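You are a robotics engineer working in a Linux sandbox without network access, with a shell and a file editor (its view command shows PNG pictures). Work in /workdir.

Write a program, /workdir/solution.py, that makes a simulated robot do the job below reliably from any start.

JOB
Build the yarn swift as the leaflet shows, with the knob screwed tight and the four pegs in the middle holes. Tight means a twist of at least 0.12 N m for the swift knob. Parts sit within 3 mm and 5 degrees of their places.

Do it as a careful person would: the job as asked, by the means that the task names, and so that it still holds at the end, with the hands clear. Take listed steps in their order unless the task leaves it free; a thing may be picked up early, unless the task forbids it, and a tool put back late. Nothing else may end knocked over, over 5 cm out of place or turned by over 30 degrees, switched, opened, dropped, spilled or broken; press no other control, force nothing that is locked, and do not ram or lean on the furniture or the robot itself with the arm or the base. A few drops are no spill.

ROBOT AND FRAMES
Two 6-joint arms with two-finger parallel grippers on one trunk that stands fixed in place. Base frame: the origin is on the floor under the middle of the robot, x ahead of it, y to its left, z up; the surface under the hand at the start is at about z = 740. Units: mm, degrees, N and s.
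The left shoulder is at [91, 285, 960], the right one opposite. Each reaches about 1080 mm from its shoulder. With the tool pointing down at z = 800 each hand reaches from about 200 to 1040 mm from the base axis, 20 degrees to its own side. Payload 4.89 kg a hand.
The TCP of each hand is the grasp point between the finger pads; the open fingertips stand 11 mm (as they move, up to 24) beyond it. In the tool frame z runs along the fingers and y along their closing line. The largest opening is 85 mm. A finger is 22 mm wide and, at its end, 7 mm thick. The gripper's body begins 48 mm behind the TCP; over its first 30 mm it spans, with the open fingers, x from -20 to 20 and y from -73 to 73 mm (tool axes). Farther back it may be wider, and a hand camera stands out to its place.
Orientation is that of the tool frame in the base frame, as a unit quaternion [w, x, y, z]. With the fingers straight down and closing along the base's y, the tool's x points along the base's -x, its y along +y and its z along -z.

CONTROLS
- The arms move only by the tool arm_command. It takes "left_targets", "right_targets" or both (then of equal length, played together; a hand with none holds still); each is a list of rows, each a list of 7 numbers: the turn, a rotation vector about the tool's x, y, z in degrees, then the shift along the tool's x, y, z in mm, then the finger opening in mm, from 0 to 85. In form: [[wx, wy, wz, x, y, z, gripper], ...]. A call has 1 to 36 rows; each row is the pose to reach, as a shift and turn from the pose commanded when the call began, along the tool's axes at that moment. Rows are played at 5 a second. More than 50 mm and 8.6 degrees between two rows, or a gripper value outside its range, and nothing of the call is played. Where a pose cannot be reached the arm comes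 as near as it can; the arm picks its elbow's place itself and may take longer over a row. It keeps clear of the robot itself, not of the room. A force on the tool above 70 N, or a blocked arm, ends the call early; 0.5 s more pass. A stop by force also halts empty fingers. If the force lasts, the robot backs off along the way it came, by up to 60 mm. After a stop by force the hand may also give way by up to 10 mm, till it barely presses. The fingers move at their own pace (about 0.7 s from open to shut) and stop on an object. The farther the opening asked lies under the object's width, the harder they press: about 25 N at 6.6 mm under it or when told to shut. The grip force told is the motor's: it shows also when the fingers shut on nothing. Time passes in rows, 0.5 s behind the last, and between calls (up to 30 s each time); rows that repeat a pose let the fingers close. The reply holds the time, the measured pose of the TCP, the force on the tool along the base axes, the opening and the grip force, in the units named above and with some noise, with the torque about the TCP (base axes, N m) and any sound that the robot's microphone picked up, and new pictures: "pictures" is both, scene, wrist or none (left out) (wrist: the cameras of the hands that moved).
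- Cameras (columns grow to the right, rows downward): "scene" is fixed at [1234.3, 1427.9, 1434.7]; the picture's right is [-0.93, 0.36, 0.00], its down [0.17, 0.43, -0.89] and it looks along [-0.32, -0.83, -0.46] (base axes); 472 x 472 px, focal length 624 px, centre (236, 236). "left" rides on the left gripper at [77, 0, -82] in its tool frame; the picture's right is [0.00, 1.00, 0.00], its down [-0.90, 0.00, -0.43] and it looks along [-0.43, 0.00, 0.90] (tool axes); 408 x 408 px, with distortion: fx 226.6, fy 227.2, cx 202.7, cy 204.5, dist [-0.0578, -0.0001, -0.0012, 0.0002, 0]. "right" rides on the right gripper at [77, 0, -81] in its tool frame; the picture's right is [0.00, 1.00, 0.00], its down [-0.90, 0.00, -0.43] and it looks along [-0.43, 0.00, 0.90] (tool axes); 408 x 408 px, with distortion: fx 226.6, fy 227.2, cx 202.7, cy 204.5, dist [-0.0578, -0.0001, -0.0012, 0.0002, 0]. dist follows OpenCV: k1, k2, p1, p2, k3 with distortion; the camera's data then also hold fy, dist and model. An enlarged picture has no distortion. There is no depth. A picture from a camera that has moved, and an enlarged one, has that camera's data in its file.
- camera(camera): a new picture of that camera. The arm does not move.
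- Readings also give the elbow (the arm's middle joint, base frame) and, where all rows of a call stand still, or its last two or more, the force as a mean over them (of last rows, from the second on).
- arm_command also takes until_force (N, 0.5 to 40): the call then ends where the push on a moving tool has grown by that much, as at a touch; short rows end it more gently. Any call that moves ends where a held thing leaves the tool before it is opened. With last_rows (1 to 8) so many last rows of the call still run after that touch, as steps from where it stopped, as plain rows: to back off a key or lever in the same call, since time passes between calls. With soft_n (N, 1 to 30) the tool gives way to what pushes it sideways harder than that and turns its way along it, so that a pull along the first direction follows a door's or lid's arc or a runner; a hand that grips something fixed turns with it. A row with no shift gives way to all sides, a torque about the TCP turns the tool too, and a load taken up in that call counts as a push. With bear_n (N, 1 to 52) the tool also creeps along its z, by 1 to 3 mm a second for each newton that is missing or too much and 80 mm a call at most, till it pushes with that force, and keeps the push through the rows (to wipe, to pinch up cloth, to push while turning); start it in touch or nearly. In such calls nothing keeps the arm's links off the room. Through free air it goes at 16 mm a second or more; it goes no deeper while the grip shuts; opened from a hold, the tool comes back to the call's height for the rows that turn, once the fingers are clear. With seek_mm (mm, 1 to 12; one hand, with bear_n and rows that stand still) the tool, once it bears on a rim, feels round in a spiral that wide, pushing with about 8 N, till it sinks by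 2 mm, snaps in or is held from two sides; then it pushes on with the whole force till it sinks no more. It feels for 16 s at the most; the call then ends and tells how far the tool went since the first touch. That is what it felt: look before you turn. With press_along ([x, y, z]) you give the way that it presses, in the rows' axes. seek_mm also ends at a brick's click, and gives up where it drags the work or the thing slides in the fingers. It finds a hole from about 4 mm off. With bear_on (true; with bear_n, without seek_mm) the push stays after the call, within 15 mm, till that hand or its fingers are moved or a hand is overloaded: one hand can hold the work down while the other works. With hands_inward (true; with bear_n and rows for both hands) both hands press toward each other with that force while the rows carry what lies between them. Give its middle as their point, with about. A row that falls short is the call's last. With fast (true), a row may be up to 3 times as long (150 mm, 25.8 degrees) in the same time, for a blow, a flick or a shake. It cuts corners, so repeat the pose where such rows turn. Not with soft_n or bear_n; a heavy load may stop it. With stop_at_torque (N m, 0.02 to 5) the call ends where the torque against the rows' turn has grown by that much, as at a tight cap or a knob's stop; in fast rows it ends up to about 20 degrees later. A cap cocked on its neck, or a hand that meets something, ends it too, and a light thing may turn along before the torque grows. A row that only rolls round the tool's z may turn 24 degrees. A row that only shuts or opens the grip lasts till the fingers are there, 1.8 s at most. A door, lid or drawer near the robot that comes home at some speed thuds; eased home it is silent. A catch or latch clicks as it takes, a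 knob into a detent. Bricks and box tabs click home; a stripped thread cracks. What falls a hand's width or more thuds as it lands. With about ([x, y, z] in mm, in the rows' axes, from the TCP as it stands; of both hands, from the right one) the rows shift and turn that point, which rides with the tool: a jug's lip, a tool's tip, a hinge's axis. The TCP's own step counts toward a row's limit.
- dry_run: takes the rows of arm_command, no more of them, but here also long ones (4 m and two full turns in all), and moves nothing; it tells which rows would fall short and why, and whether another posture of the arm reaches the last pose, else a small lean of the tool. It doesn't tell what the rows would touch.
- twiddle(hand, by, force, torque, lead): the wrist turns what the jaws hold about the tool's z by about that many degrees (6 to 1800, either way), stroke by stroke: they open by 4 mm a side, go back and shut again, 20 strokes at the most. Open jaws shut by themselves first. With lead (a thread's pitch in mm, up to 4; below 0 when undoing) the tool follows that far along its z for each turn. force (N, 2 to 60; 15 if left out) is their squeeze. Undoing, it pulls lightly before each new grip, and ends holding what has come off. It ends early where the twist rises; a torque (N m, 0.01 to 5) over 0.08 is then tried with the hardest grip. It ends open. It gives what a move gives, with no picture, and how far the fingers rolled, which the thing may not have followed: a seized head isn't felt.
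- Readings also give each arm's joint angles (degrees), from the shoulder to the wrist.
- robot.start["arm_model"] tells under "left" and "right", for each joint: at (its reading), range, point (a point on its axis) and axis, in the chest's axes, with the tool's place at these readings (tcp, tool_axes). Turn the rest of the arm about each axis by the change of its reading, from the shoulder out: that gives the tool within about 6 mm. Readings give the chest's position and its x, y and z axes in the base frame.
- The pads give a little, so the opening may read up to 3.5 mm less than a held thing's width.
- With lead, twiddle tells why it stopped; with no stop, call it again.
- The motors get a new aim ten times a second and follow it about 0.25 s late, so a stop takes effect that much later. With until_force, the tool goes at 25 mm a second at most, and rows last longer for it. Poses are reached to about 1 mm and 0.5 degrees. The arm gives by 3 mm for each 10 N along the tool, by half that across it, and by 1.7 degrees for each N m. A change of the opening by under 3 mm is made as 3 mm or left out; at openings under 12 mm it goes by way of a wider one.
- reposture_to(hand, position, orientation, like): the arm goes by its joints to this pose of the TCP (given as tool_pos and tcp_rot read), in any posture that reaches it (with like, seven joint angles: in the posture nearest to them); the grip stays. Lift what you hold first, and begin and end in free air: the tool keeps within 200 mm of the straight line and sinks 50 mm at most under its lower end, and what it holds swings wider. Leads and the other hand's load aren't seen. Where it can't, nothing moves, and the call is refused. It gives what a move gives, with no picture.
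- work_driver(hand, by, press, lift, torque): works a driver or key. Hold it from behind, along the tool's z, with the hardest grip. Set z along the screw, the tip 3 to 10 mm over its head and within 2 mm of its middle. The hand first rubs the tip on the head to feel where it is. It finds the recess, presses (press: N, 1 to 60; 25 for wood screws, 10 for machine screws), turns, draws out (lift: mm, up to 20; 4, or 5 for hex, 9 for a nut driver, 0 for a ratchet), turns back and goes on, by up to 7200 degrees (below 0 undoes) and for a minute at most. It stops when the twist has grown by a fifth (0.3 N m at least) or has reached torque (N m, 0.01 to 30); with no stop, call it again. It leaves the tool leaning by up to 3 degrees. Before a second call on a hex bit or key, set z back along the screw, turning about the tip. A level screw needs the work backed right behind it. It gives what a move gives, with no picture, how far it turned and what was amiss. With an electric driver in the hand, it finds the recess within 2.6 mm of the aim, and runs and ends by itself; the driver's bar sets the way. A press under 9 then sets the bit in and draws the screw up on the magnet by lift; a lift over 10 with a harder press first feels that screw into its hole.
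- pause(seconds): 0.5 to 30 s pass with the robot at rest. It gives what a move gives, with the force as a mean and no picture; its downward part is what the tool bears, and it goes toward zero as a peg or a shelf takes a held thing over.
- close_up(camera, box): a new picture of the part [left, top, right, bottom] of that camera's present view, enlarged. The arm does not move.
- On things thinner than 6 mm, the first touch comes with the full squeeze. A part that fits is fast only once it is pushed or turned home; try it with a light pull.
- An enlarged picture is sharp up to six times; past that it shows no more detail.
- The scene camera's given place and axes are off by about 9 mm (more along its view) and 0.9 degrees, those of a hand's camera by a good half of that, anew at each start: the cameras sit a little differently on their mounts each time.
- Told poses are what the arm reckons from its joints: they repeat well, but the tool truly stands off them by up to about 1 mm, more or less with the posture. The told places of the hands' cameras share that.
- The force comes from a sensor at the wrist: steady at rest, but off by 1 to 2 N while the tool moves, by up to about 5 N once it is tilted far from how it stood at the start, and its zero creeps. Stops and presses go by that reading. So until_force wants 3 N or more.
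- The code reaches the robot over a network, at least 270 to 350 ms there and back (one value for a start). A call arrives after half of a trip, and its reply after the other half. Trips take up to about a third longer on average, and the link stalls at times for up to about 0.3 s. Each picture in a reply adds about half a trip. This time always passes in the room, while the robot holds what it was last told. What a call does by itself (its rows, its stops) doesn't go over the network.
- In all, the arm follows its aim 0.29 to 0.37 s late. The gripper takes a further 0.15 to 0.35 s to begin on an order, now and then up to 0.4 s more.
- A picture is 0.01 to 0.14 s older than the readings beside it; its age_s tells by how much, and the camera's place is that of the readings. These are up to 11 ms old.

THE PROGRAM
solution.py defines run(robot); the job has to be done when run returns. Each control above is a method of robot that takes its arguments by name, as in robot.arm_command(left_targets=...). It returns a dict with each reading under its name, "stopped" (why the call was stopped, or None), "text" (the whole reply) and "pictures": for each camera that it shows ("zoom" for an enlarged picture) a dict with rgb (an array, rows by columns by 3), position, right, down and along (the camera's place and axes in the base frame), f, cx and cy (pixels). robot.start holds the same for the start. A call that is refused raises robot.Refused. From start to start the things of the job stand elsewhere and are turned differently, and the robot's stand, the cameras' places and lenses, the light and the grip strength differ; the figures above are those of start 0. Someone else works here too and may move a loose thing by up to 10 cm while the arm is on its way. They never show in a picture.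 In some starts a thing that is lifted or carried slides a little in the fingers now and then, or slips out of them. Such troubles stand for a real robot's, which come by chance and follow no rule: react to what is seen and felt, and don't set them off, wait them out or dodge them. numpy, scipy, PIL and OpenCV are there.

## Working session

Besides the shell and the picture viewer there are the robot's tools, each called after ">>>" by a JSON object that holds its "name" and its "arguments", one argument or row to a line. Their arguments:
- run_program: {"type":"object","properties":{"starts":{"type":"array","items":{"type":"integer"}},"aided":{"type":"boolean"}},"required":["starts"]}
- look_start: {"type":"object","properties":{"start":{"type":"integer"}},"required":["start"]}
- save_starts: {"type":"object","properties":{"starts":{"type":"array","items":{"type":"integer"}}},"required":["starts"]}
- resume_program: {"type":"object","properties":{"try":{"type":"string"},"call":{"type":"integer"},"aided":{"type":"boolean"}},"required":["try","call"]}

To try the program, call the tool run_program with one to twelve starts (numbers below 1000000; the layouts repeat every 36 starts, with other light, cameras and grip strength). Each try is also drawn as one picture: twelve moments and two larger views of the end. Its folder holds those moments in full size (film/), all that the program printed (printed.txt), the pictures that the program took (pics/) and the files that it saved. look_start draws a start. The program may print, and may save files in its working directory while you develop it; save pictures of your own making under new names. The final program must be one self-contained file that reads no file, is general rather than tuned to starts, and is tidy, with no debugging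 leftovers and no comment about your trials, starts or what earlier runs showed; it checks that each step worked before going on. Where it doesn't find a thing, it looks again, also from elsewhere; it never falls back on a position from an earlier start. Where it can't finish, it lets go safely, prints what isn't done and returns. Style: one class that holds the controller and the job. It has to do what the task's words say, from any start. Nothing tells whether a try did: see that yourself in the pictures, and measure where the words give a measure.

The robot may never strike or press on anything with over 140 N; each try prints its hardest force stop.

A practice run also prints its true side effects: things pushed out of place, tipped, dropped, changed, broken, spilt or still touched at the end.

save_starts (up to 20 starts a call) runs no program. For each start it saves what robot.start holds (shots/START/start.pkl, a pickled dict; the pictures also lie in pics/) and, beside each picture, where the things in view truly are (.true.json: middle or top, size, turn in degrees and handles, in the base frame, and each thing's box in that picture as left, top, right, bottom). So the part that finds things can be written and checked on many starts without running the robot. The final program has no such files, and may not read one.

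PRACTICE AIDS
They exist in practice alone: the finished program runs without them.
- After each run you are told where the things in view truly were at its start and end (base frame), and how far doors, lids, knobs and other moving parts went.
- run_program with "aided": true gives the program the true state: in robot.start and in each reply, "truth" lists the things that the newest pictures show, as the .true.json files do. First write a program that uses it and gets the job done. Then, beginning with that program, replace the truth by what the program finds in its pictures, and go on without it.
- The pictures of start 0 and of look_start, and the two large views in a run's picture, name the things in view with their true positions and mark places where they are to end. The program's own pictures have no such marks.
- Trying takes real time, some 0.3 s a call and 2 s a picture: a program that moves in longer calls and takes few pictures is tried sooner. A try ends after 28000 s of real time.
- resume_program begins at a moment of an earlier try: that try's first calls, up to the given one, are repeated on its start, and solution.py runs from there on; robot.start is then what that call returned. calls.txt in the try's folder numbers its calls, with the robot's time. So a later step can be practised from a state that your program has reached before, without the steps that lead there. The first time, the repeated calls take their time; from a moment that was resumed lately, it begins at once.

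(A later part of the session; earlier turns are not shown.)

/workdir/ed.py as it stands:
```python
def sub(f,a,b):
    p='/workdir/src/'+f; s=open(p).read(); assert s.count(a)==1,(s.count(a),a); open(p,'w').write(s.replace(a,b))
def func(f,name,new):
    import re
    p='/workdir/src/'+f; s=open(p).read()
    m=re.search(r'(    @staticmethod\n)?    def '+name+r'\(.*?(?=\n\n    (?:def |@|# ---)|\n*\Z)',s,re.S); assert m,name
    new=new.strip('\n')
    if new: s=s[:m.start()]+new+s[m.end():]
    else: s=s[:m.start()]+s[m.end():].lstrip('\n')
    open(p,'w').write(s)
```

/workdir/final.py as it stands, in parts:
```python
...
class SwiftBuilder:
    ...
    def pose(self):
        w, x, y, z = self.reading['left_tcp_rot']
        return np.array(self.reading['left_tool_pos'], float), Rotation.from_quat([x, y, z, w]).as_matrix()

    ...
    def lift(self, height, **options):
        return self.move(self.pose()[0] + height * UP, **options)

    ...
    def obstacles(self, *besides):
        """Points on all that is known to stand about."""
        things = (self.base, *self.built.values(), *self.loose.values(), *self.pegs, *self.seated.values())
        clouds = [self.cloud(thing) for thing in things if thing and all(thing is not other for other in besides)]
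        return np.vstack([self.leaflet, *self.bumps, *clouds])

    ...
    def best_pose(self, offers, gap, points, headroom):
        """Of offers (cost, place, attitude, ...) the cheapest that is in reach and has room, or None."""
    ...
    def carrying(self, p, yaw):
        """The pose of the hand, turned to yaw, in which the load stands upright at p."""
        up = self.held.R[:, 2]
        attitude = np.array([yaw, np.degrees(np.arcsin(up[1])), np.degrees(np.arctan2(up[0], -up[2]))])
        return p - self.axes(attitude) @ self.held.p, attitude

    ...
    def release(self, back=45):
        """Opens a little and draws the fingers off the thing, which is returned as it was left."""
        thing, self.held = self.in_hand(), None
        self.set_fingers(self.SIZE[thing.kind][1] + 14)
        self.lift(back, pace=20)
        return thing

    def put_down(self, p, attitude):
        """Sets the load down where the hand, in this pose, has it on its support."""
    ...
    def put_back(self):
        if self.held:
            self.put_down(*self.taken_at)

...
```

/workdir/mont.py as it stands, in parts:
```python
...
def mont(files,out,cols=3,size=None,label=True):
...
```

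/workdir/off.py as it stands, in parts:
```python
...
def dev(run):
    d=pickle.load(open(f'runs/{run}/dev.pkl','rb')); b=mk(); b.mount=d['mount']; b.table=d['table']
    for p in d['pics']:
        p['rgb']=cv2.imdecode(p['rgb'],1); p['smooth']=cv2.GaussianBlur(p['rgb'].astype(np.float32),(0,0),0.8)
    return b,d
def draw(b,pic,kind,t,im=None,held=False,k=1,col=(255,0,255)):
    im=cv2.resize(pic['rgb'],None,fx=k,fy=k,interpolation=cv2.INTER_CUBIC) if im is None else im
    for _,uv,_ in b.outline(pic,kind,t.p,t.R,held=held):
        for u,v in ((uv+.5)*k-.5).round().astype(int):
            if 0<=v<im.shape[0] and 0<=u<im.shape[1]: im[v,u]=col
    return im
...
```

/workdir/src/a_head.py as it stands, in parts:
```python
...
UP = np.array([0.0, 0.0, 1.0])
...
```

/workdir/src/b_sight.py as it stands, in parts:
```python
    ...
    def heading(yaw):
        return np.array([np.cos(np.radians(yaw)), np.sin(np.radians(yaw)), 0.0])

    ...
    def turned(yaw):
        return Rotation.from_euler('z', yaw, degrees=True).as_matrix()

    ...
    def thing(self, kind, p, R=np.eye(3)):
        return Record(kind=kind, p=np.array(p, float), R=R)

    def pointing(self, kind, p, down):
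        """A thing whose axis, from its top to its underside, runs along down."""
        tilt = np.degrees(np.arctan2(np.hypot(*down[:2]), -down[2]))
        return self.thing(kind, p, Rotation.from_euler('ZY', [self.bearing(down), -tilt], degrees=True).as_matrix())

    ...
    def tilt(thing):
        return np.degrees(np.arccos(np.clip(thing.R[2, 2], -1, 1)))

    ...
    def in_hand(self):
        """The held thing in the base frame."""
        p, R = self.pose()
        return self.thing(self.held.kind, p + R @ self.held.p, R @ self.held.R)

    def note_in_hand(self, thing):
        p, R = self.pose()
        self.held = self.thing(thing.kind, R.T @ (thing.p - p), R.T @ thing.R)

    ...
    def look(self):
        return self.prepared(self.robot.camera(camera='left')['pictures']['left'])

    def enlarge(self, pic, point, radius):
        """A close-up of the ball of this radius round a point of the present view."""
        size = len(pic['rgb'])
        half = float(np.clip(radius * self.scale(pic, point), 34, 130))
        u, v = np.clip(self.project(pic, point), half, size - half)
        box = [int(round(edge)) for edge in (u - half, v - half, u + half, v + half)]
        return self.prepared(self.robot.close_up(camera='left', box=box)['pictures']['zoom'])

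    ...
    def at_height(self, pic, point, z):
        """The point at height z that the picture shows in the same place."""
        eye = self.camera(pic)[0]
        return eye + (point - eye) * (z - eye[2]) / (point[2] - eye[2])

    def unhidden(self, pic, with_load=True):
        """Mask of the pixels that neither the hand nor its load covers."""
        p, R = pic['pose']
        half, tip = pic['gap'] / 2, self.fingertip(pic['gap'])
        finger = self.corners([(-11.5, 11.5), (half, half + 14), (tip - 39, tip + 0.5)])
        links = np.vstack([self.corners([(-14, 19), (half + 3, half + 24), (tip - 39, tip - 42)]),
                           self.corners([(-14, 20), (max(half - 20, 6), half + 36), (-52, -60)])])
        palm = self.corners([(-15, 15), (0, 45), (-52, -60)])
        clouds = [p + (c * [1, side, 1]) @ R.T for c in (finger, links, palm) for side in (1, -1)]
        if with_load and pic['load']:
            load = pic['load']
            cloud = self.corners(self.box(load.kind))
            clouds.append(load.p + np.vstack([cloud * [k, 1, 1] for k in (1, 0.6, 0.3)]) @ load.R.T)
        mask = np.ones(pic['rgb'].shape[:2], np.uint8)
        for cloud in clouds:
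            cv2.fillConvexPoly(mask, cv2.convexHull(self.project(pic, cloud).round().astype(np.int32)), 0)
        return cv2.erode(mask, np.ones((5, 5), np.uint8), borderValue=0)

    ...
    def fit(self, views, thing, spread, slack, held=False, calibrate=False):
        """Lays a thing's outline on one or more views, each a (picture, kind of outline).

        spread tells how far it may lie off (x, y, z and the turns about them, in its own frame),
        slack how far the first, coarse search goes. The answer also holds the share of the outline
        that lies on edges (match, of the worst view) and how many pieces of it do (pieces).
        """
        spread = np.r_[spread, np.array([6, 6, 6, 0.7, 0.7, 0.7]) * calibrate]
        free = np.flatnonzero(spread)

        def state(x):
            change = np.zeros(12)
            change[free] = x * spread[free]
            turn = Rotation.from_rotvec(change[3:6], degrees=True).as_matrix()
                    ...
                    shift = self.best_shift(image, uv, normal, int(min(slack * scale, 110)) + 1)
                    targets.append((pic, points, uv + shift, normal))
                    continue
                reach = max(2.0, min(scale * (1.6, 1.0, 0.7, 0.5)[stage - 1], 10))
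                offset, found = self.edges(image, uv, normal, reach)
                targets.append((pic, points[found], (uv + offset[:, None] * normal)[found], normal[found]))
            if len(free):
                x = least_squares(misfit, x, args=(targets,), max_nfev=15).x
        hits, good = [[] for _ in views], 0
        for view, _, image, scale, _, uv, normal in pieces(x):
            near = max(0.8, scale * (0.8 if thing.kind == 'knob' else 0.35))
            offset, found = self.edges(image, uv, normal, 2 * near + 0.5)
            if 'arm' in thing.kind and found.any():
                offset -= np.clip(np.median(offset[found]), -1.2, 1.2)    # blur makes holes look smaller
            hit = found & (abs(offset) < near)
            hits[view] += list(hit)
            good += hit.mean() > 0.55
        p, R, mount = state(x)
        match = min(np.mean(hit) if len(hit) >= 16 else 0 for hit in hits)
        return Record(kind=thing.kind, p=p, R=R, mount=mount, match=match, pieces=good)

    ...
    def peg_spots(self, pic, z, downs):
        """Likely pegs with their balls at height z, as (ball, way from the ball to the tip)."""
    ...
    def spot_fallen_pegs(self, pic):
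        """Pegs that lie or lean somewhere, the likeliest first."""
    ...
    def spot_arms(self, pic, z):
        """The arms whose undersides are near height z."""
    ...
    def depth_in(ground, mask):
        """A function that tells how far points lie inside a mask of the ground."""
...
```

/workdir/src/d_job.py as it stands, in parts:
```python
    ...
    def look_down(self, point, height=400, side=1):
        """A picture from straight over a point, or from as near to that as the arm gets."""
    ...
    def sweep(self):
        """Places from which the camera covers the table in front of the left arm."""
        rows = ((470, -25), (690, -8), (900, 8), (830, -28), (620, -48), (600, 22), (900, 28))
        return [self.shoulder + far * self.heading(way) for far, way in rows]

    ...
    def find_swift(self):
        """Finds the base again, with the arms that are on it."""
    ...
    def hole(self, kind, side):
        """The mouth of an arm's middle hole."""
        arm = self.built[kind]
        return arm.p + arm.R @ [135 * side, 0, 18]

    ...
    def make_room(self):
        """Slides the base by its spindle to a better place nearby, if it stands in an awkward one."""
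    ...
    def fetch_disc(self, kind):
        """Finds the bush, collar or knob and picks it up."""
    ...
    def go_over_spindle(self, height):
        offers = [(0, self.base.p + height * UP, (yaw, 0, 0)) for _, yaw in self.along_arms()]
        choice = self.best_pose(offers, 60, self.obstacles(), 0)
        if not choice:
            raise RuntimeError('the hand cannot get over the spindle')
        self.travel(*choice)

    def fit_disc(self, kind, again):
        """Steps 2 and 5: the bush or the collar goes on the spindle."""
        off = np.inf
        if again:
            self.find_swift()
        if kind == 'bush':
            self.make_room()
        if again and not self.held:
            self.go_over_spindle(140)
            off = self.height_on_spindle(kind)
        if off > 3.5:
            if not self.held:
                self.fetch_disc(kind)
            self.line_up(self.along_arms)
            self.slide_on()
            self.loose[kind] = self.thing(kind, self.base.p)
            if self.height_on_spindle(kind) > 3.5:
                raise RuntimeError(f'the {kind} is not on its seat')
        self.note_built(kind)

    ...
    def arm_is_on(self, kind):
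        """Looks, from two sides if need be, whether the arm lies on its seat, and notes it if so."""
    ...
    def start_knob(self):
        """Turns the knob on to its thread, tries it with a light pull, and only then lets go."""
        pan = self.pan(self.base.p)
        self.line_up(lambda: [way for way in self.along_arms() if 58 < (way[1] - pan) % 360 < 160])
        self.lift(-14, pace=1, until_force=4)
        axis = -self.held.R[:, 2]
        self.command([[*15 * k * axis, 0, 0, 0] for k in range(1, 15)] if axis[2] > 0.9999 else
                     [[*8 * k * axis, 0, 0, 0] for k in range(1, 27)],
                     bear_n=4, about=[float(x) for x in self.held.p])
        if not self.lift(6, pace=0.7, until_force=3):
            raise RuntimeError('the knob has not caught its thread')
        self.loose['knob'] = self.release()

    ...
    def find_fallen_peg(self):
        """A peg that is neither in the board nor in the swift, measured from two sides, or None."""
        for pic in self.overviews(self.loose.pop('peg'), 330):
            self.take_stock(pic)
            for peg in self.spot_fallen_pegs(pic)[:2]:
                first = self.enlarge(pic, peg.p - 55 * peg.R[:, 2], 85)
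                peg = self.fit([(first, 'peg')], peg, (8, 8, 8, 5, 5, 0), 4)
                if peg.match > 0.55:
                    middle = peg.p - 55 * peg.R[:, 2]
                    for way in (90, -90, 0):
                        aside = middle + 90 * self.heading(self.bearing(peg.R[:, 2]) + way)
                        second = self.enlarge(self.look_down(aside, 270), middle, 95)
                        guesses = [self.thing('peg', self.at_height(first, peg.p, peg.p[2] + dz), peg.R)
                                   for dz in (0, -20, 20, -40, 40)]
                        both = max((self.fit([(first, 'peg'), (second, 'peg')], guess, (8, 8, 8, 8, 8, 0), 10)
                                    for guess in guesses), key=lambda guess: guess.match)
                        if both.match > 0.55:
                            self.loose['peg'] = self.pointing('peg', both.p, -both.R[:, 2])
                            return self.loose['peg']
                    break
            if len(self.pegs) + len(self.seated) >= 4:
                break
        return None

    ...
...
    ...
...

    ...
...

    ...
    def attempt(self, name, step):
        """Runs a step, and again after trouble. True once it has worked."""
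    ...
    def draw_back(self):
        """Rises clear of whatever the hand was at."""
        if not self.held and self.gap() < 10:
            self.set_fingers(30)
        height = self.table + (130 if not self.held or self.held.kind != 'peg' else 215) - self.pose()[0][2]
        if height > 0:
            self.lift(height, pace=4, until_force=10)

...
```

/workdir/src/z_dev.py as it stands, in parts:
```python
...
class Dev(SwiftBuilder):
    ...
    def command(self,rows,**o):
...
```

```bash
        return None

    def side_hold(self, thing, station, side, angle):
        """The pose of the hand on a fallen peg or knob, at a station of its axis and at an angle to that.

        The thing sits as deep between the pads as the surface under it allows.
        """
        attitude = np.array([self.bearing(-thing.R[:, 2]) + 90 + 90 * side, 0, side * (self.tilt(thing) - angle)])
        lean = np.radians(attitude[2])
        inset = (8.5 if thing.kind == 'peg' else 10) / (abs(np.sin(lean)) + np.cos(lean))
        on_pad = [(inset - 11) * np.sign(lean), 0, self.fingertip(self.SIZE[thing.kind][1]) - inset]
        return thing.p + station * thing.R[:, 2] - self.axes(attitude) @ on_pad, attitude

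    def best_side_hold(self, thing, manners, points):
        offers = [(cost, *self.side_hold(thing, *manner), manner) for cost, *manner in manners]
        return self.best_pose([offer for offer in offers if abs(offer[2][2]) < 56],
                              self.SIZE[thing.kind][1] + 14, points, 45)

    def take_from_side(self, thing, hold):
        p, attitude, manner = hold
        self.set_fingers(self.SIZE[thing.kind][1] + 14)
        self.travel(p + 45 * UP, attitude)
        near = self.fit([(self.look(), thing.kind)], thing, (2, 2, 2, 1, 1, 0), 8)
        if near.match < 0.45:
            raise RuntimeError(f'the {thing.kind} is no longer where it was')
        self.take(near, p + near.p - thing.p + manner[0] * (near.R - thing.R)[:, 2], attitude)
        self.draw_out()

    def open_mat(self, radius):
        """Middles of bare patches of the mat that are well in reach, the nearest to the hand first."""
        hand = self.pose()[0]
        for point in (self.base.p + 200 * self.heading(self.pan(self.base.p) + turn) for turn in (140, 180, 220)):
            ground = self.ground(self.look_down(point))
            spots = ground.grid[::8, ::8].reshape(-1, 3)
            far = np.linalg.norm((spots - self.shoulder)[:, :2], axis=1)
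            spots = spots[(self.depth_in(ground, ground.bare)(spots) > radius) & (far > 480) & (far < 860)]
            yield from spots[np.argsort(np.linalg.norm(spots - hand, axis=1))][:40]

    def fetch_fallen_peg(self):
        """Takes a fallen peg by its ball, aslant, so that the hand can stand it up; lays it handier first if need be."""
        aslant = [(angle - 40, 0, 1, angle) for angle in (40, 45, 50)]
        for _ in range(3):
            peg = self.find_fallen_peg()
            if not peg:
                return
            points = self.obstacles(peg)
            hold = self.best_side_hold(peg, aslant + [(5, 0, 1, angle) for angle in (0, 15, 30)], points)
            if hold:
                self.take_from_side(peg, hold)
                return
            manners = [(abs(station + 50) / 10 + abs(angle - 90) / 5, station, side, angle) for station, side, angle
                       in itertools.product((0, -30, -50, -70, -90), (1, -1), (90, 70, 110, 50, 130))]
            hold = self.best_side_hold(peg, manners, points)
            if not hold:
                raise RuntimeError('the hand cannot get at the fallen peg')
            self.take_from_side(peg, hold)
            self.lay_down('peg', hold[2], lambda place: self.best_side_hold(place, aslant, points))

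    def lay_down(self, kind, manner, handy):
        """Lays the held peg or knob on its side on the open mat, at a place that is handy."""
        length, points = (self.TIP if kind == 'peg' else 0), self.obstacles()
        for spot, turn in ((spot, turn) for spot in self.open_mat(40 + length / 4) for turn in (0, 40, -40)):
            down = self.heading(self.pan(spot) + turn)
            place = self.pointing(kind, spot - length / 2 * down + self.SIZE[kind][1] / 2 * UP, down)
            hold = self.best_side_hold(place, [(0, *manner)], points)
            if hold and handy(place):
                self.put_down(*hold[:2])
                return
        raise RuntimeError(f'there is no room to lay the {kind} down')

    def check_peg(self, pic):
        """Measures how the peg hangs in the fingers, for it may have slid or swung. False if it is not made out."""
        def trial(peg, slide=0, roll=0, pitch=0):
            turn = Rotation.from_euler('xy', [roll, pitch], degrees=True).as_matrix()
            guess = self.thing('peg', peg.p - slide * UP, peg.R @ turn)
            return self.fit([(pic, 'peg')], guess, (0.5, 0.3, 2, 2, 2, 0), 0, held=True)

        peg = trial(self.in_hand())
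        for change, span in (('roll', 24), ('slide', 14), ('pitch', 30)) * 2:
            if peg.match < 0.8:
                peg = max((trial(peg, **{change: by}) for by in range(-span, span + 1, 2)), key=lambda peg: peg.match)
        if peg.match > 0.55:
            self.note_in_hand(peg)
        return peg.match > 0.55
''')
func(J,'aim_peg','''
    def aim_peg(self, hole):
        """Measures the peg's tip and the hole in one close-up from just over it. Returns the hand's yaw."""
        for _ in range(4):
            ball = self.hole(*hole) + self.SHOULDER * UP
            offers = [(0, *self.carrying(ball, yaw)) for yaw in range(0, 360, 10)]
            choice = self.best_pose(offers, 33, self.obstacles(), 45)
            if not choice:
                self.put_back()
                raise RuntimeError('the hand cannot get over the peg hole')
            p, attitude = choice
            self.travel(p + 42 * UP + 10 * self.heading(attitude[0]), attitude)
            pic = self.look()
            if not self.check_peg(pic) or self.tilt(self.in_hand()) > 3:
                continue
            arms = [self.fit([(pic, 'arm')], self.built[kind], (5, 5, 0.3, 0, 0, 3), 12) for kind in self.ARMS]
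            arm = max(arms, key=lambda arm: arm.pieces + 2 * (arm.kind == hole[0]))
            if arm.pieces >= 2:
                self.note_arm(arm)
                close = self.enlarge(pic, self.hole(*hole) + 12 * UP, 52)
                peg = self.fit([(pic, 'peg'), (close, 'peg')], self.in_hand(), (0, 0, 2, 2, 3, 0), 5, held=True)
                arm = self.fit([(close, 'arm')], self.built[hole[0]], (1, 1, 0.3, 0, 0, 0.7), 5)
                if peg.match > 0.5 and arm.pieces:
                    self.note_in_hand(peg)
                    self.note_arm(arm)
                    return attitude[0]
            self.find_swift()
        raise RuntimeError('the peg and its hole cannot be made out')
''')
func(J,'fit_peg','''
    def fit_peg(self, count, again):
        """Step 7, till so many pegs stand in middle holes."""
        if again and not self.held:
            self.find_swift()
            for pic in itertools.islice(self.overviews(self.base), 2):
                for hole in self.empty_holes():
                    self.peg_stands(pic, hole)
        if len(self.seated) >= count:
            self.loose.pop('peg', None)
            return
        hole = max(self.empty_holes(), key=lambda hole: np.linalg.norm(self.hole(*hole) - self.shoulder))
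        if not self.held and 'peg' in self.loose:
            self.fetch_fallen_peg()
        if not self.held:
            self.fetch_peg(self.peg_lean(self.hole(*hole)))
        yaw = self.aim_peg(hole)
        mouth = self.hole(*hole)
        for aside in (0, 2.5, -2.5):
            self.settle(*self.carrying(mouth + (self.TIP + 4) * UP + aside * self.heading(yaw), yaw))
            if not self.lift(-29, pace=2, until_force=4):
                raise RuntimeError('the peg has missed the arm')
            if self.in_hand().p[2] < mouth[2] + self.SHOULDER + 7:
                break
            self.lift(4)
        else:
            raise RuntimeError('the peg does not go into its hole')
        self.release(50)
        if not self.peg_stands(self.look(), hole):
            self.loose['peg'] = self.thing('peg', np.r_[mouth[:2], self.table])
            raise RuntimeError('the peg does not stand in its hole')
''')
func(J,'next_hole','''
    def empty_holes(self):
        return [hole for hole in itertools.product(self.ARMS, (1, -1)) if hole not in self.seated]
''')
sub(J,"""            self.seated[hole] = goal
            return True
        self.seated.pop(hole, None)
        return False""","""            self.seated[hole] = goal
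        return hole in self.seated""")
sub(J,"""        for count in range(self.TRIES):
            try:""","""        self.bumps = []
        for count in range(self.TRIES):
            try:""")
func(J,'build','''
    def build(self):
        steps = [('finding the parts', lambda again: self.get_bearings()),
                 ('bush on the spindle', partial(self.fit_disc, 'bush')),
                 ('lower arm on the spindle', partial(self.fit_arm, 'lower arm')),
                 ('upper arm crosswise', partial(self.fit_arm, 'upper arm')),
                 ('collar on the spindle', partial(self.fit_disc, 'collar')),
                 ('knob screwed tight', self.screw_knob)]
        steps += [(f'peg {count} in a middle hole', partial(self.fit_peg, count)) for count in range(1, 5)]
        while steps and self.attempt(*steps[0]):
            steps.pop(0)
        self.attempt('hands clear', lambda again: self.withdraw())
        print('not done: ' + '; '.join(name for name, _ in steps) if steps else 'The swift is built.')

    def withdraw(self):
        """Puts back what the hand still holds, and takes the hand up and away."""
        self.draw_back()
        self.put_back()
        self.look_down(self.sweep()[0])
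''')
sub('a_head.py',"import itertools\n","import itertools\nfrom functools import partial\n")
E
python3 e2.py && cat > src/z_dev.py <<'E'

import pickle, traceback, sys, copy, os, json, time
CFG=json.load(open('/workdir/cfg.json')) if False else __CFG__
STATE=('opening','mount','table','base','held','taken_at','loose','pegs','built','seated','leaflet')
class Dev(SwiftBuilder):
    def __init__(self, robot):
        me=self; me.ncall=0
        class Spy:
            Refused=robot.Refused; start=robot.start
            def __getattr__(s,n):
                f=getattr(robot,n)
                def g(**k):
                    r=f(**k); me.ncall+=1
                    if n in('twiddle','pause'):
                        me.reading=r; me.say(n,r['left_tool_pos'],r['left_finger_gap'],r['stopped'],[l[:200] for l in r['text'].split('\n') if l and not l.startswith(('left','right','time','chest','stopped'))])
                    return r
                return g
        if CFG.get('resume'):
            robot.start.setdefault('arm_model',{'left':{'point':[[0,0,0]]}})
        super().__init__(Spy()); self.pics=[]; self.fits=[]; self.snaps=[]; self.out=open('dev.txt','w')
        self.rng=np.random.default_rng(int(robot.start['pictures']['left']['rgb'].sum())+CFG.get('seed',0) if not CFG.get('resume') else CFG.get('seed',0))
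        self.faults=dict(CFG.get('faults',{})); self.skip=0
        if CFG.get('resume'):
            self.shoulder=CFG['shoulder']; self.__dict__.update(CFG['state']); self.skip=CFG['step']
    def say(self,*a):
        print('%6.1f'%self.reading['time'],*a,file=self.out); self.out.flush()
    def prepared(self,pic):
        p=super().prepared(pic); p['id']=len(self.pics); f=sys._getframe(2); names=[]
        while f and len(names)<3: names.append(f.f_code.co_name); f=f.f_back
        p['who']='<'.join(names); p['t']=self.reading['time']; self.pics.append({k:v for k,v in p.items() if k!='smooth'}); return p
    def fit(self,views,thing,spread,slack,**kw):
        r=super().fit(views,thing,spread,slack,**kw); f=sys._getframe(1); who=f.f_code.co_name
        if who in('<listcomp>','<genexpr>'): who=f.f_back.f_code.co_name
        self.fits.append(dict(who=who,views=[(p['id'],k) for p,k in views],thing=self.thing(thing.kind,thing.p,thing.R),spread=spread,slack=slack,kw=kw,res=self.thing(r.kind,r.p,r.R),match=r.match,mount=self.mount.copy(),table=self.table))
        if not who.startswith(('spot_','trial')): self.say('fit#%d'%(len(self.fits)-1),who,[(p['id'],k) for p,k in views][:2],'m%.2f n%d'%(r.match,r.pieces),r.p.round(1),'d',(thing.R.T@(r.p-thing.p)).round(1),Rotation.from_matrix(thing.R.T@r.R).as_rotvec(degrees=True).round(1))
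        return r
    def check_peg(self,pic):
        a=self.in_hand(); n=len(self.fits); ok=super().check_peg(pic); b=self.in_hand()
        self.say('check_peg',pic['id'],ok,len(self.fits)-n,'m%.2f'%max(f['match'] for f in self.fits[n:]),(b.p-a.p).round(1),Rotation.from_matrix(a.R.T@b.R).as_rotvec(degrees=True).round(1)); return ok
    def site_cost(self,c):
        r=super().site_cost(c)
        if c is self.base.p: self.say('site_cost',round(r,1),c.round())
        return r
    def take(self,thing,p,a):
        super().take(thing,p,a); self.fuse=None
        if self.faults.get(thing.kind,0)>0 and self.rng.random()<CFG.get('p',1):
            self.faults[thing.kind]-=1; self.fuse=int(self.rng.integers(*CFG.get('rows',(2,34))))
    def command(self,rows,**o):
        if self.held and getattr(self,'fuse',None) is not None and not o:
            if self.fuse<len(rows):
                t=[[*map(float,r),0.] for r in rows[:self.fuse+1]]; w=self.gap()+5
                t+=[t[-1][:6]+[w]]*4
                self.reading=self.robot.arm_command(left_targets=t); self.say('FAULT drop',self.held.kind,self.in_hand().p.round()); self.fuse=None
                rows=np.zeros((3,6))
            else: self.fuse-=len(rows)
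        try: return super().command(rows,**o)
        finally:
            r=self.reading; f=sys._getframe(1); names=[]
            while f and len(names)<4:
                if f.f_code.co_name not in('move','lift','<lambda>','st','attempt'): names.append(f.f_code.co_name)
                f=f.f_back
            extra=[l[:110] for l in r['text'].split('\n') if l and not l.startswith(('left_','right_','time','chest','left joints allow','right joints allow')) and 'as was asked' not in l]
            self.say('cmd','<'.join(names[:3]),r['left_tool_pos'],self.attitude().round(0),'g',r['left_finger_gap'],'F',r['left_force'],{k:v for k,v in o.items() if k not in('press_along','about')} or '','TOUCH' if r['stopped'] else '',('load %s'%self.in_hand().p.round(1)) if self.held else '',extra or '')
    def attempt(self,name,step):
        self.nstep=getattr(self,'nstep',-1)+1
        if self.nstep<self.skip or (self.nstep>CFG.get('last',99) and name!='hands clear'): return True
        self.say('=====',name); first=[CFG.get('resume') and self.nstep==self.skip and CFG['again']]
        def st(again):
            again=again or first[0]
            self.snaps.append(dict(step=self.nstep,again=again,t=self.reading['time'],call=self.ncall,state=copy.deepcopy({k:getattr(self,k) for k in STATE})))
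            try: step(again)
            except Exception as e: self.say('!!!!!',repr(e)); raise
        return super().attempt(name,st)
def run(robot):
    if CFG.get('resume'): CFG.update(pickle.loads(bytes.fromhex(CFG['resume'])))
    b=Dev(robot); import builtins; real=builtins.print
    globals()['print']=lambda *a,**k: None if (not k and str(a[0]).startswith('done')) else real(*a,**k)
    try: b.build()
    except Exception: real(traceback.format_exc()[-900:])
    finally:
        for p in b.pics:
            p['rgb']=cv2.imencode('.png',np.ascontiguousarray(p['rgb']))[1]
        pickle.dump(dict(pics=b.pics,fits=b.fits,mount=b.mount,table=b.table,snaps=b.snaps,shoulder=b.shoulder),open('dev.pkl','wb'))
E
sed -i "s|^CFG=.*|CFG=__CFG__|" src/z_dev.py
cat > mk.sh <<'E'
#!/bin/bash
# mk.sh [final | 'python dict']
cd /workdir; cat src/a_head.py src/b_sight.py src/c_move.py src/d_job.py src/e_run.py > final.py
if [ "$1" = final ]; then cp final.py solution.py; else python3 - "${1:-dict()}" <<'P'
import sys,pickle
cfg=eval(sys.argv[1])
if 'resume' in cfg:
    run,t=cfg['resume']; d=pickle.load(open(f'runs/{run}/dev.pkl','rb')); s=min(d['snaps'],key=lambda s:abs(s['t']-t))
    print('snap',s['step'],s['again'],s['t'],[l for l in open(f'runs/{run}/calls.txt') if abs(float(l.split()[1])-s['t'])<0.06],s['call'])
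    cfg['resume']=pickle.dumps(dict(step=s['step'],again=s['again'],state=s['state'],shoulder=d['shoulder'])).hex()
open('solution.py','w').write(open('final.py').read()+open('src/z_dev.py').read().replace('__CFG__',repr(cfg)))
P
fi
python3 -m py_compile solution.py && wc -l final.py
E
./mk.sh; python3 -m pyflakes final.py 2>&1 | head; grep -n "note_arms\|taken_from\|next_hole" final.py
```

```text
1650 final.py
python3.13: No module named pyflakes
```

```bash
cd /workdir && cat > e3.py <<'E'
from ed import *
J='d_job.py'
sub(J,"""        axis = -self.held.R[:, 2]
        self.command([[*15 * k * axis, 0, 0, 0] for k in range(1, 15)] if axis[2] > 0.9999 else
                     [[*8 * k * axis, 0, 0, 0] for k in range(1, 27)],
                     bear_n=4, about=[float(x) for x in self.held.p])
""","""        turns = [[*-8 * k * self.held.R[:, 2], 0, 0, 0] for k in range(1, 27)]
        self.command(turns, bear_n=4, about=[float(x) for x in self.held.p])
""")
sub(J,"""            if not self.held:
                self.fetch_disc('knob')
            self.start_knob()
""","""            if not self.held:
                self.fetch_disc('knob')
            if self.held.R[2, 2] > -0.99:
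                self.set_aside()
                self.fetch_disc('knob')
            self.start_knob()
""")
sub(J,"""    def fetch_fallen_peg(self):""",'''    def set_aside(self):
        """Stands the load on the open mat, where the hand can take it straight from above."""
        for spot in self.open_mat(50):
            offers = [(0, *self.carrying(spot, yaw)) for yaw in range(0, 360, 20)]
            choice = self.best_pose(offers, 48, self.obstacles(), 45)
            if choice:
                self.put_down(*choice)
                return
        raise RuntimeError(f'there is no room to set the {self.held.kind} down')

    def fetch_fallen_peg(self):''')
sub(J,"""        off = np.inf
        if again:
            self.find_swift()
        if kind == 'bush':
            self.make_room()
        if again and not self.held:
            self.go_over_spindle(140)""","""        off = np.inf
        if again and not self.held:
            self.find_swift()
        if kind == 'bush':
            self.make_room()
        if again and not self.held:
            self.go_over_spindle(140)""")
sub(J,"""        if again:
            self.find_swift()
            if not self.held and self.arm_is_on(kind):""","""        if again and not self.held:
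            self.find_swift()
            if self.arm_is_on(kind):""")
sub(J,"""        if again:
            self.find_swift()
        if again and not self.held:
            self.go_over_spindle(155)""","""        if again and not self.held:
            self.find_swift()
            self.go_over_spindle(155)""")
sub(J,"""                    self.draw_back()
                step""","""                    self.draw_back()
                if count % 3 == 2:
                    self.put_back()
                step""")
sub(J,"self.attempt('hands clear', lambda again: self.withdraw())","self.attempt('hands clear', self.withdraw)")
func(J,'withdraw','''
    def withdraw(self, again):
        """Puts back what the hand still holds, or failing that sets it down, and takes the hand away."""
        self.draw_back()
        if self.held and again:
            self.lift(self.table - self.pose()[0][2], pace=4, until_force=4)
            self.release()
        self.put_back()
        self.look_down(self.sweep()[0])
''')
E
python3 e3.py; ./mk.sh; cat > t16.py <<'E'
from off import *
import time
b,d=dev('022_start10')
i=[i for i,f in enumerate(d['fits']) if f['who']=='aim_peg' and f['match']<0.3][0]
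f=d['fits'][i]; pic=d['pics'][f['views'][0][0]]
p,R=pic['pose']; b.pose=lambda:(p,R); b.note_in_hand(f['thing'])
t=time.time(); print(b.check_peg(pic),time.time()-t); n=b.in_hand(); print(n.p-f['thing'].p,Rotation.from_matrix(f['thing'].R.T@n.R).as_rotvec(degrees=True))
ims=[draw(b,pic,'peg',n,held=True,k=2)[200:608,200:608]]
ps=[p for p in d['pics'] if p['t']>600 and p['rgb'].shape[0]==408 and 'dist' in p and p['load'] is None]
print([(p['id'],round(p['t']),p['who']) for p in ps][:22])
for p in ps[4:14]:
    t=time.time(); r=b.spot_fallen_pegs(p); print(p['id'],round(time.time()-t,1),[(q.p.round(),round(b.tilt(q)),round(q.match,2)) for q in r][:4])
    im=p['rgb'].copy()
    for q in r: im=draw(b,p,'peg',q,im)
    ims.append(im)
mont(ims[:8],'tmp/a.png',4)
E
python3 t16.py
```

```text
1665 final.py
True 2.6322579383850098
[  0.05318187  -0.44952851 -12.0955189 ] [17.22063937 28.25569369  2.45327159]
[(82, 601, 'look_down'), (83, 605, 'look_down'), (84, 611, 'fetch_peg'), (88, 641, 'fit_peg'), (90, 648, 'look_down'), (91, 654, 'fetch_peg'), (95, 682, 'fit_peg'), (97, 688, 'look_down'), (99, 693, 'look_down'), (100, 699, 'fetch_peg'), (102, 726, 'look_down'), (104, 730, 'look_down'), (105, 736, 'fetch_peg'), (109, 766, 'fit_peg'), (111, 773, 'look_down'), (112, 777, 'look_down'), (113, 781, 'look_down'), (114, 786, 'look_down'), (115, 789, 'look_down'), (116, 795, 'look_down'), (117, 799, 'look_down'), (118, 804, 'look_down')]
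90 9.6 []
91 2.3 [(array([478.,  45., 860.]), 37, np.float64(0.78)), (array([776., 318., 748.]), 85, np.float64(0.69)), (array([777., 294., 749.]), 116, np.float64(0.61))]
95 3.3 [(array([896., 184., 747.]), 88, np.float64(0.83)), (array([766., 468., 800.]), 62, np.float64(0.77)), (array([897., 174., 792.]), 67, np.float64(0.66)), (array([897., 181., 762.]), 89, np.float64(0.64))]
97 3.8 [(array([957., 365., 775.]), 95, np.float64(0.79)), (array([941., 364., 797.]), 68, np.float64(0.68)), (array([1030.,  371.,  752.]), 117, np.float64(0.67)), (array([968., 366., 759.]), 95, np.float64(0.64))]
99 10.6 []
100 3.0 [(array([358., -14., 804.]), 63, np.float64(0.78)), (array([503., 108., 859.]), 40, np.float64(0.74)), (array([413., -75., 800.]), 65, np.float64(0.73)), (array([324.,  50., 817.]), 94, np.float64(0.7))]
102 2.9 [(array([956., 365., 776.]), 93, np.float64(0.79)), (array([968., 366., 759.]), 97, np.float64(0.73)), (array([1032.,  371.,  752.]), 116, np.float64(0.68)), (array([941., 364., 796.]), 68, np.float64(0.68))]
104 9.7 []
105 2.8 [(array([481.,  47., 861.]), 38, np.float64(0.7))]
109 3.0 [(array([898., 185., 746.]), 87, np.float64(0.78)), (array([898., 175., 792.]), 66, np.float64(0.7))]
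```

View /workdir/tmp/a.png

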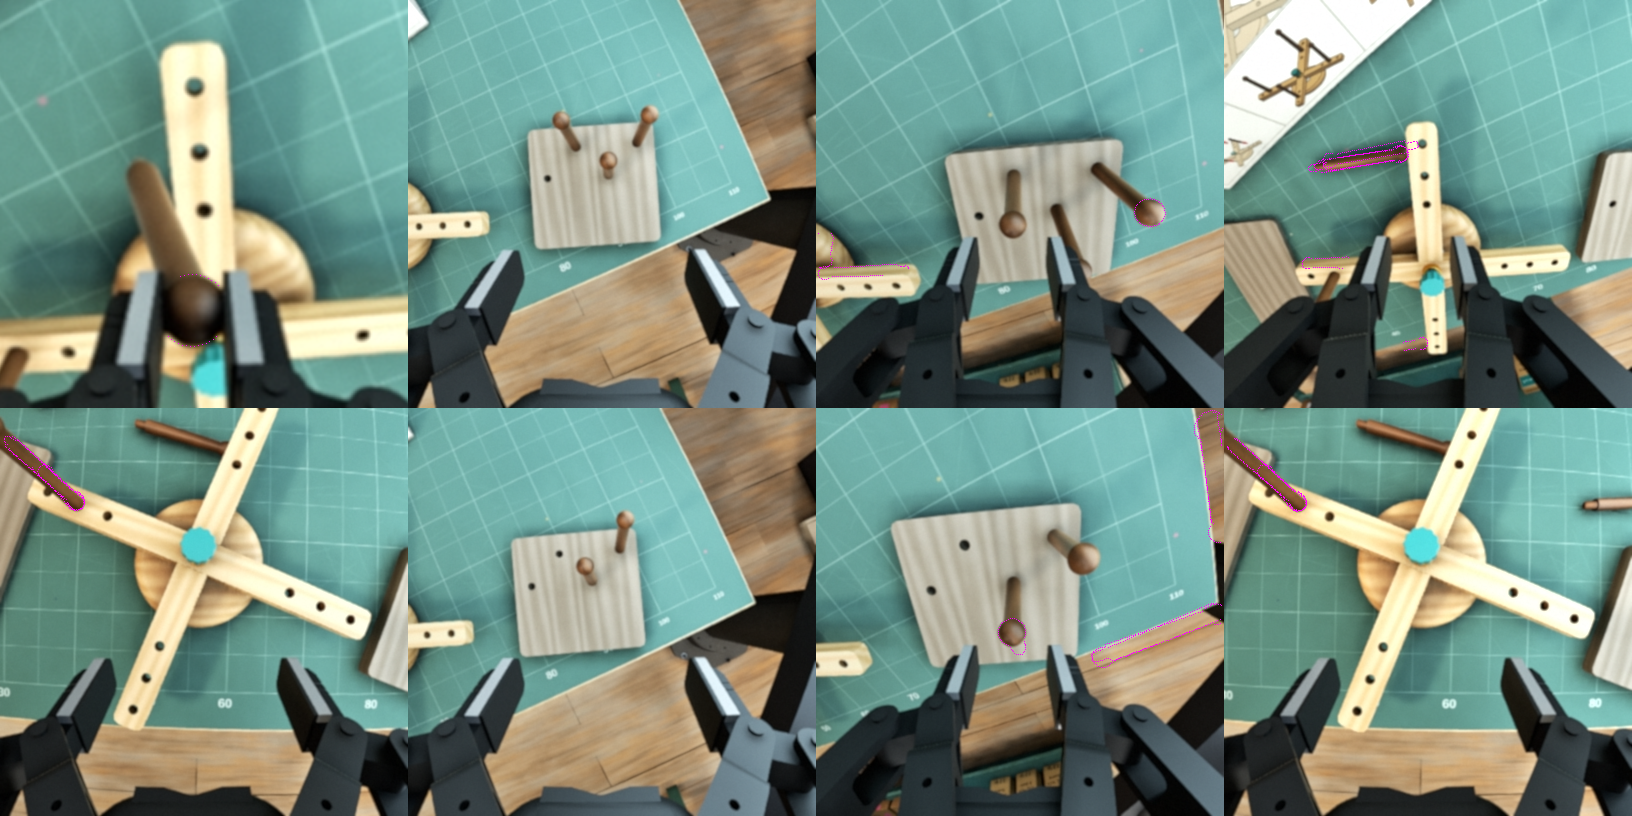

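```bash
cd /workdir && cat > e4.py <<'E'
from ed import *
J='d_job.py'; S='b_sight.py'
sub(S,"""        hits, good = [[] for _ in views], 0
""","""        hits, good, length = [[] for _ in views], 0, 0
""")
sub(S,"""            good += hit.mean() > 0.55
""","""            good += hit.mean() > 0.55
            length += np.linalg.norm(np.diff(uv, axis=0), axis=1).clip(0, 9)[hit[1:]].sum() / scale
""")
sub(S,"match=match, pieces=good)","match=match, pieces=good, worth=match * length)")
sub(S,"""        that lies on edges (match, of the worst view) and how many pieces of it do (pieces).""",
"""        that lies on edges (match, of the worst view), how many pieces of it do (pieces), and the
        length that does, weighted by that share (worth).""")
sub(S,"""        mask = np.ones(pic['rgb'].shape[:2], np.uint8)
        for cloud in clouds:""","""        mask = np.ones(pic['rgb'].shape[:2], np.uint8)
        for cloud in clouds + pic.get('covers', []):""")
func(S,'spot_fallen_pegs','''
    def past_known_things(self, pic):
        """The picture without the parts of it that the swift and the standing pegs take up."""
        known = [self.built[kind] for kind in self.ARMS] + self.pegs + list(self.seated.values())
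        return dict(pic, covers=[self.cloud(thing) for thing in known])

    def spot_fallen_pegs(self, pic):
        """Pegs that lie or lean somewhere on the table, the likeliest first."""
        ground, pic, found = self.ground(pic), self.past_known_things(pic), []
        on_table = self.depth_in(ground, ground.bare | ground.covered)
        for height, slope in ((9.5, 0), (30, 0), (73, 0), (60, -0.5), (9.5, 0.5), (110, -1.3)):
            downs = [(self.heading(way) + slope * UP) / np.hypot(1, slope) for way in range(0, 360, 6)]
            spots = [(ball, down) for ball, down in self.peg_spots(pic, self.table + height, downs)
                     if on_table(self.at_height(pic, ball + 55 * down, self.table)) > 9]
            for ball, down in spots[:3]:
                peg = self.fit([(pic, 'peg')], self.pointing('peg', ball, down), (8, 8, 8, 5, 5, 0), 4)
                if peg.match > 0.6 and peg.worth > 90 and -15 < peg.p[2] - self.table < 200:
                    found.append(peg)
        return sorted(found, key=lambda peg: -peg.worth)
''')
sub(J,"""                peg = max((trial(peg, **{change: by}) for by in range(-span, span + 1, 2)), key=lambda peg: peg.match)
        if peg.match > 0.55:
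            self.note_in_hand(peg)
        return peg.match > 0.55""","""                peg = max((trial(peg, **{change: by}) for by in range(-span, span + 1, 2)), key=lambda peg: peg.worth)
        sure = peg.match > 0.55 and peg.worth > 45
        if sure:
            self.note_in_hand(peg)
        return sure""")
sub(J,"first = self.enlarge(pic, peg.p - 55 * peg.R[:, 2], 85)","first = self.past_known_things(self.enlarge(pic, peg.p - 55 * peg.R[:, 2], 85))")
sub(J,"second = self.enlarge(self.look_down(aside, 270), middle, 95)","second = self.past_known_things(self.enlarge(self.look_down(aside, 270), middle, 95))")
sub(J,"""                                    for guess in guesses), key=lambda guess: guess.match)""","""                                    for guess in guesses), key=lambda guess: guess.worth)""")
sub(J,"near = self.fit([(self.look(), thing.kind)], thing, (2, 2, 2, 1, 1, 0), 8)","near = self.fit([(self.past_known_things(self.look()), thing.kind)], thing, (2, 2, 2, 1, 1, 0), 8)")
E
python3 e4.py; ./mk.sh; cat > t16.py <<'E'
from off import *
import time
b,d=dev('022_start10')
i=[i for i,f in enumerate(d['fits']) if f['who']=='aim_peg' and f['match']<0.3][0]
f=d['fits'][i]; pic=d['pics'][f['views'][0][0]]
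p,R=pic['pose']; b.pose=lambda:(p,R); b.note_in_hand(f['thing'])
t=time.time(); print(b.check_peg(pic),time.time()-t); n=b.in_hand(); print(n.p-f['thing'].p,Rotation.from_matrix(f['thing'].R.T@n.R).as_rotvec(degrees=True))
r=b.fit([(pic,'peg')],n,(0,)*6,0,held=True); print(r.match,r.worth)
ims=[draw(b,pic,'peg',n,held=True,k=2)[200:608,200:608]]
b.held=None
for i in (95,97,102,109,111,112,113,114,115,116,117):
    p=d['pics'][i]
    if i in(95,109): arms=b.spot_arms(d['pics'][97 if i<100 else 102],786); print([(a.p.round(),round(a.match,2)) for a in arms])
    b.built={'lower arm':b.thing('lower arm',arms[0].p,arms[0].R),'upper arm':b.thing('upper arm',arms[0].p,b.turned(90)@arms[0].R)}
    b.seated={}
    for h in b.empty_holes():
        g=b.thing('peg',b.hole(*h)+105.5*UP)
        if g.p[0]>900 and g.p[1]>300 or (i>=109 and g.p[0]>800 and g.p[1]<250): b.seated[h]=g
    t=time.time(); r=b.spot_fallen_pegs(p); print(p['id'],round(time.time()-t,1),[(q.p.round().tolist(),round(b.tilt(q)),round(float(q.match),2),round(q.worth)) for q in r][:3])
    im=p['rgb'].copy()
    for q in r[:1]: im=draw(b,p,'peg',q,im)
    ims.append(im)
mont(ims[:12],'tmp/a.png',4)
E
python3 t16.py
```

```text
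1674 final.py
True 4.890292167663574
[  0.03378329   0.12212628 -12.76920822] [13.70515616  0.28891914  0.13920428]
0.6923076923076923 45.62067008200853
[(array([808., 309., 784.]), np.float64(1.0)), (array([809., 309., 784.]), np.float64(0.78))]
95 5.0 [([895.0, 183.0, 747.0], 89, 0.88, 181), ([983.0, 232.0, 744.0], 89, 0.79, 149), ([895.0, 180.0, 761.0], 87, 0.75, 121)]
97 4.2 []
102 3.7 [([893.0, 191.0, 750.0], 116, 0.67, 111), ([946.0, 257.0, 797.0], 62, 0.71, 99)]
[(array([809., 309., 785.]), np.float64(1.0)), (array([809., 308., 784.]), np.float64(0.75))]
109 5.2 [([896.0, 184.0, 748.0], 88, 0.88, 208), ([994.0, 236.0, 745.0], 87, 0.8, 169), ([986.0, 229.0, 764.0], 85, 0.68, 113)]
111 24.2 [([667.0, 108.0, 801.0], 63, 0.64, 93)]
112 15.8 [([713.0, 107.0, 765.0], 85, 0.75, 153), ([646.0, 9.0, 749.0], 91, 0.65, 120)]
113 21.3 []
114 6.4 [([649.0, 4.0, 748.0], 88, 0.76, 180), ([717.0, 91.0, 746.0], 91, 0.74, 175), ([662.0, 17.0, 795.0], 65, 0.75, 172)]
115 22.1 []
116 48.5 []
117 48.2 []
```

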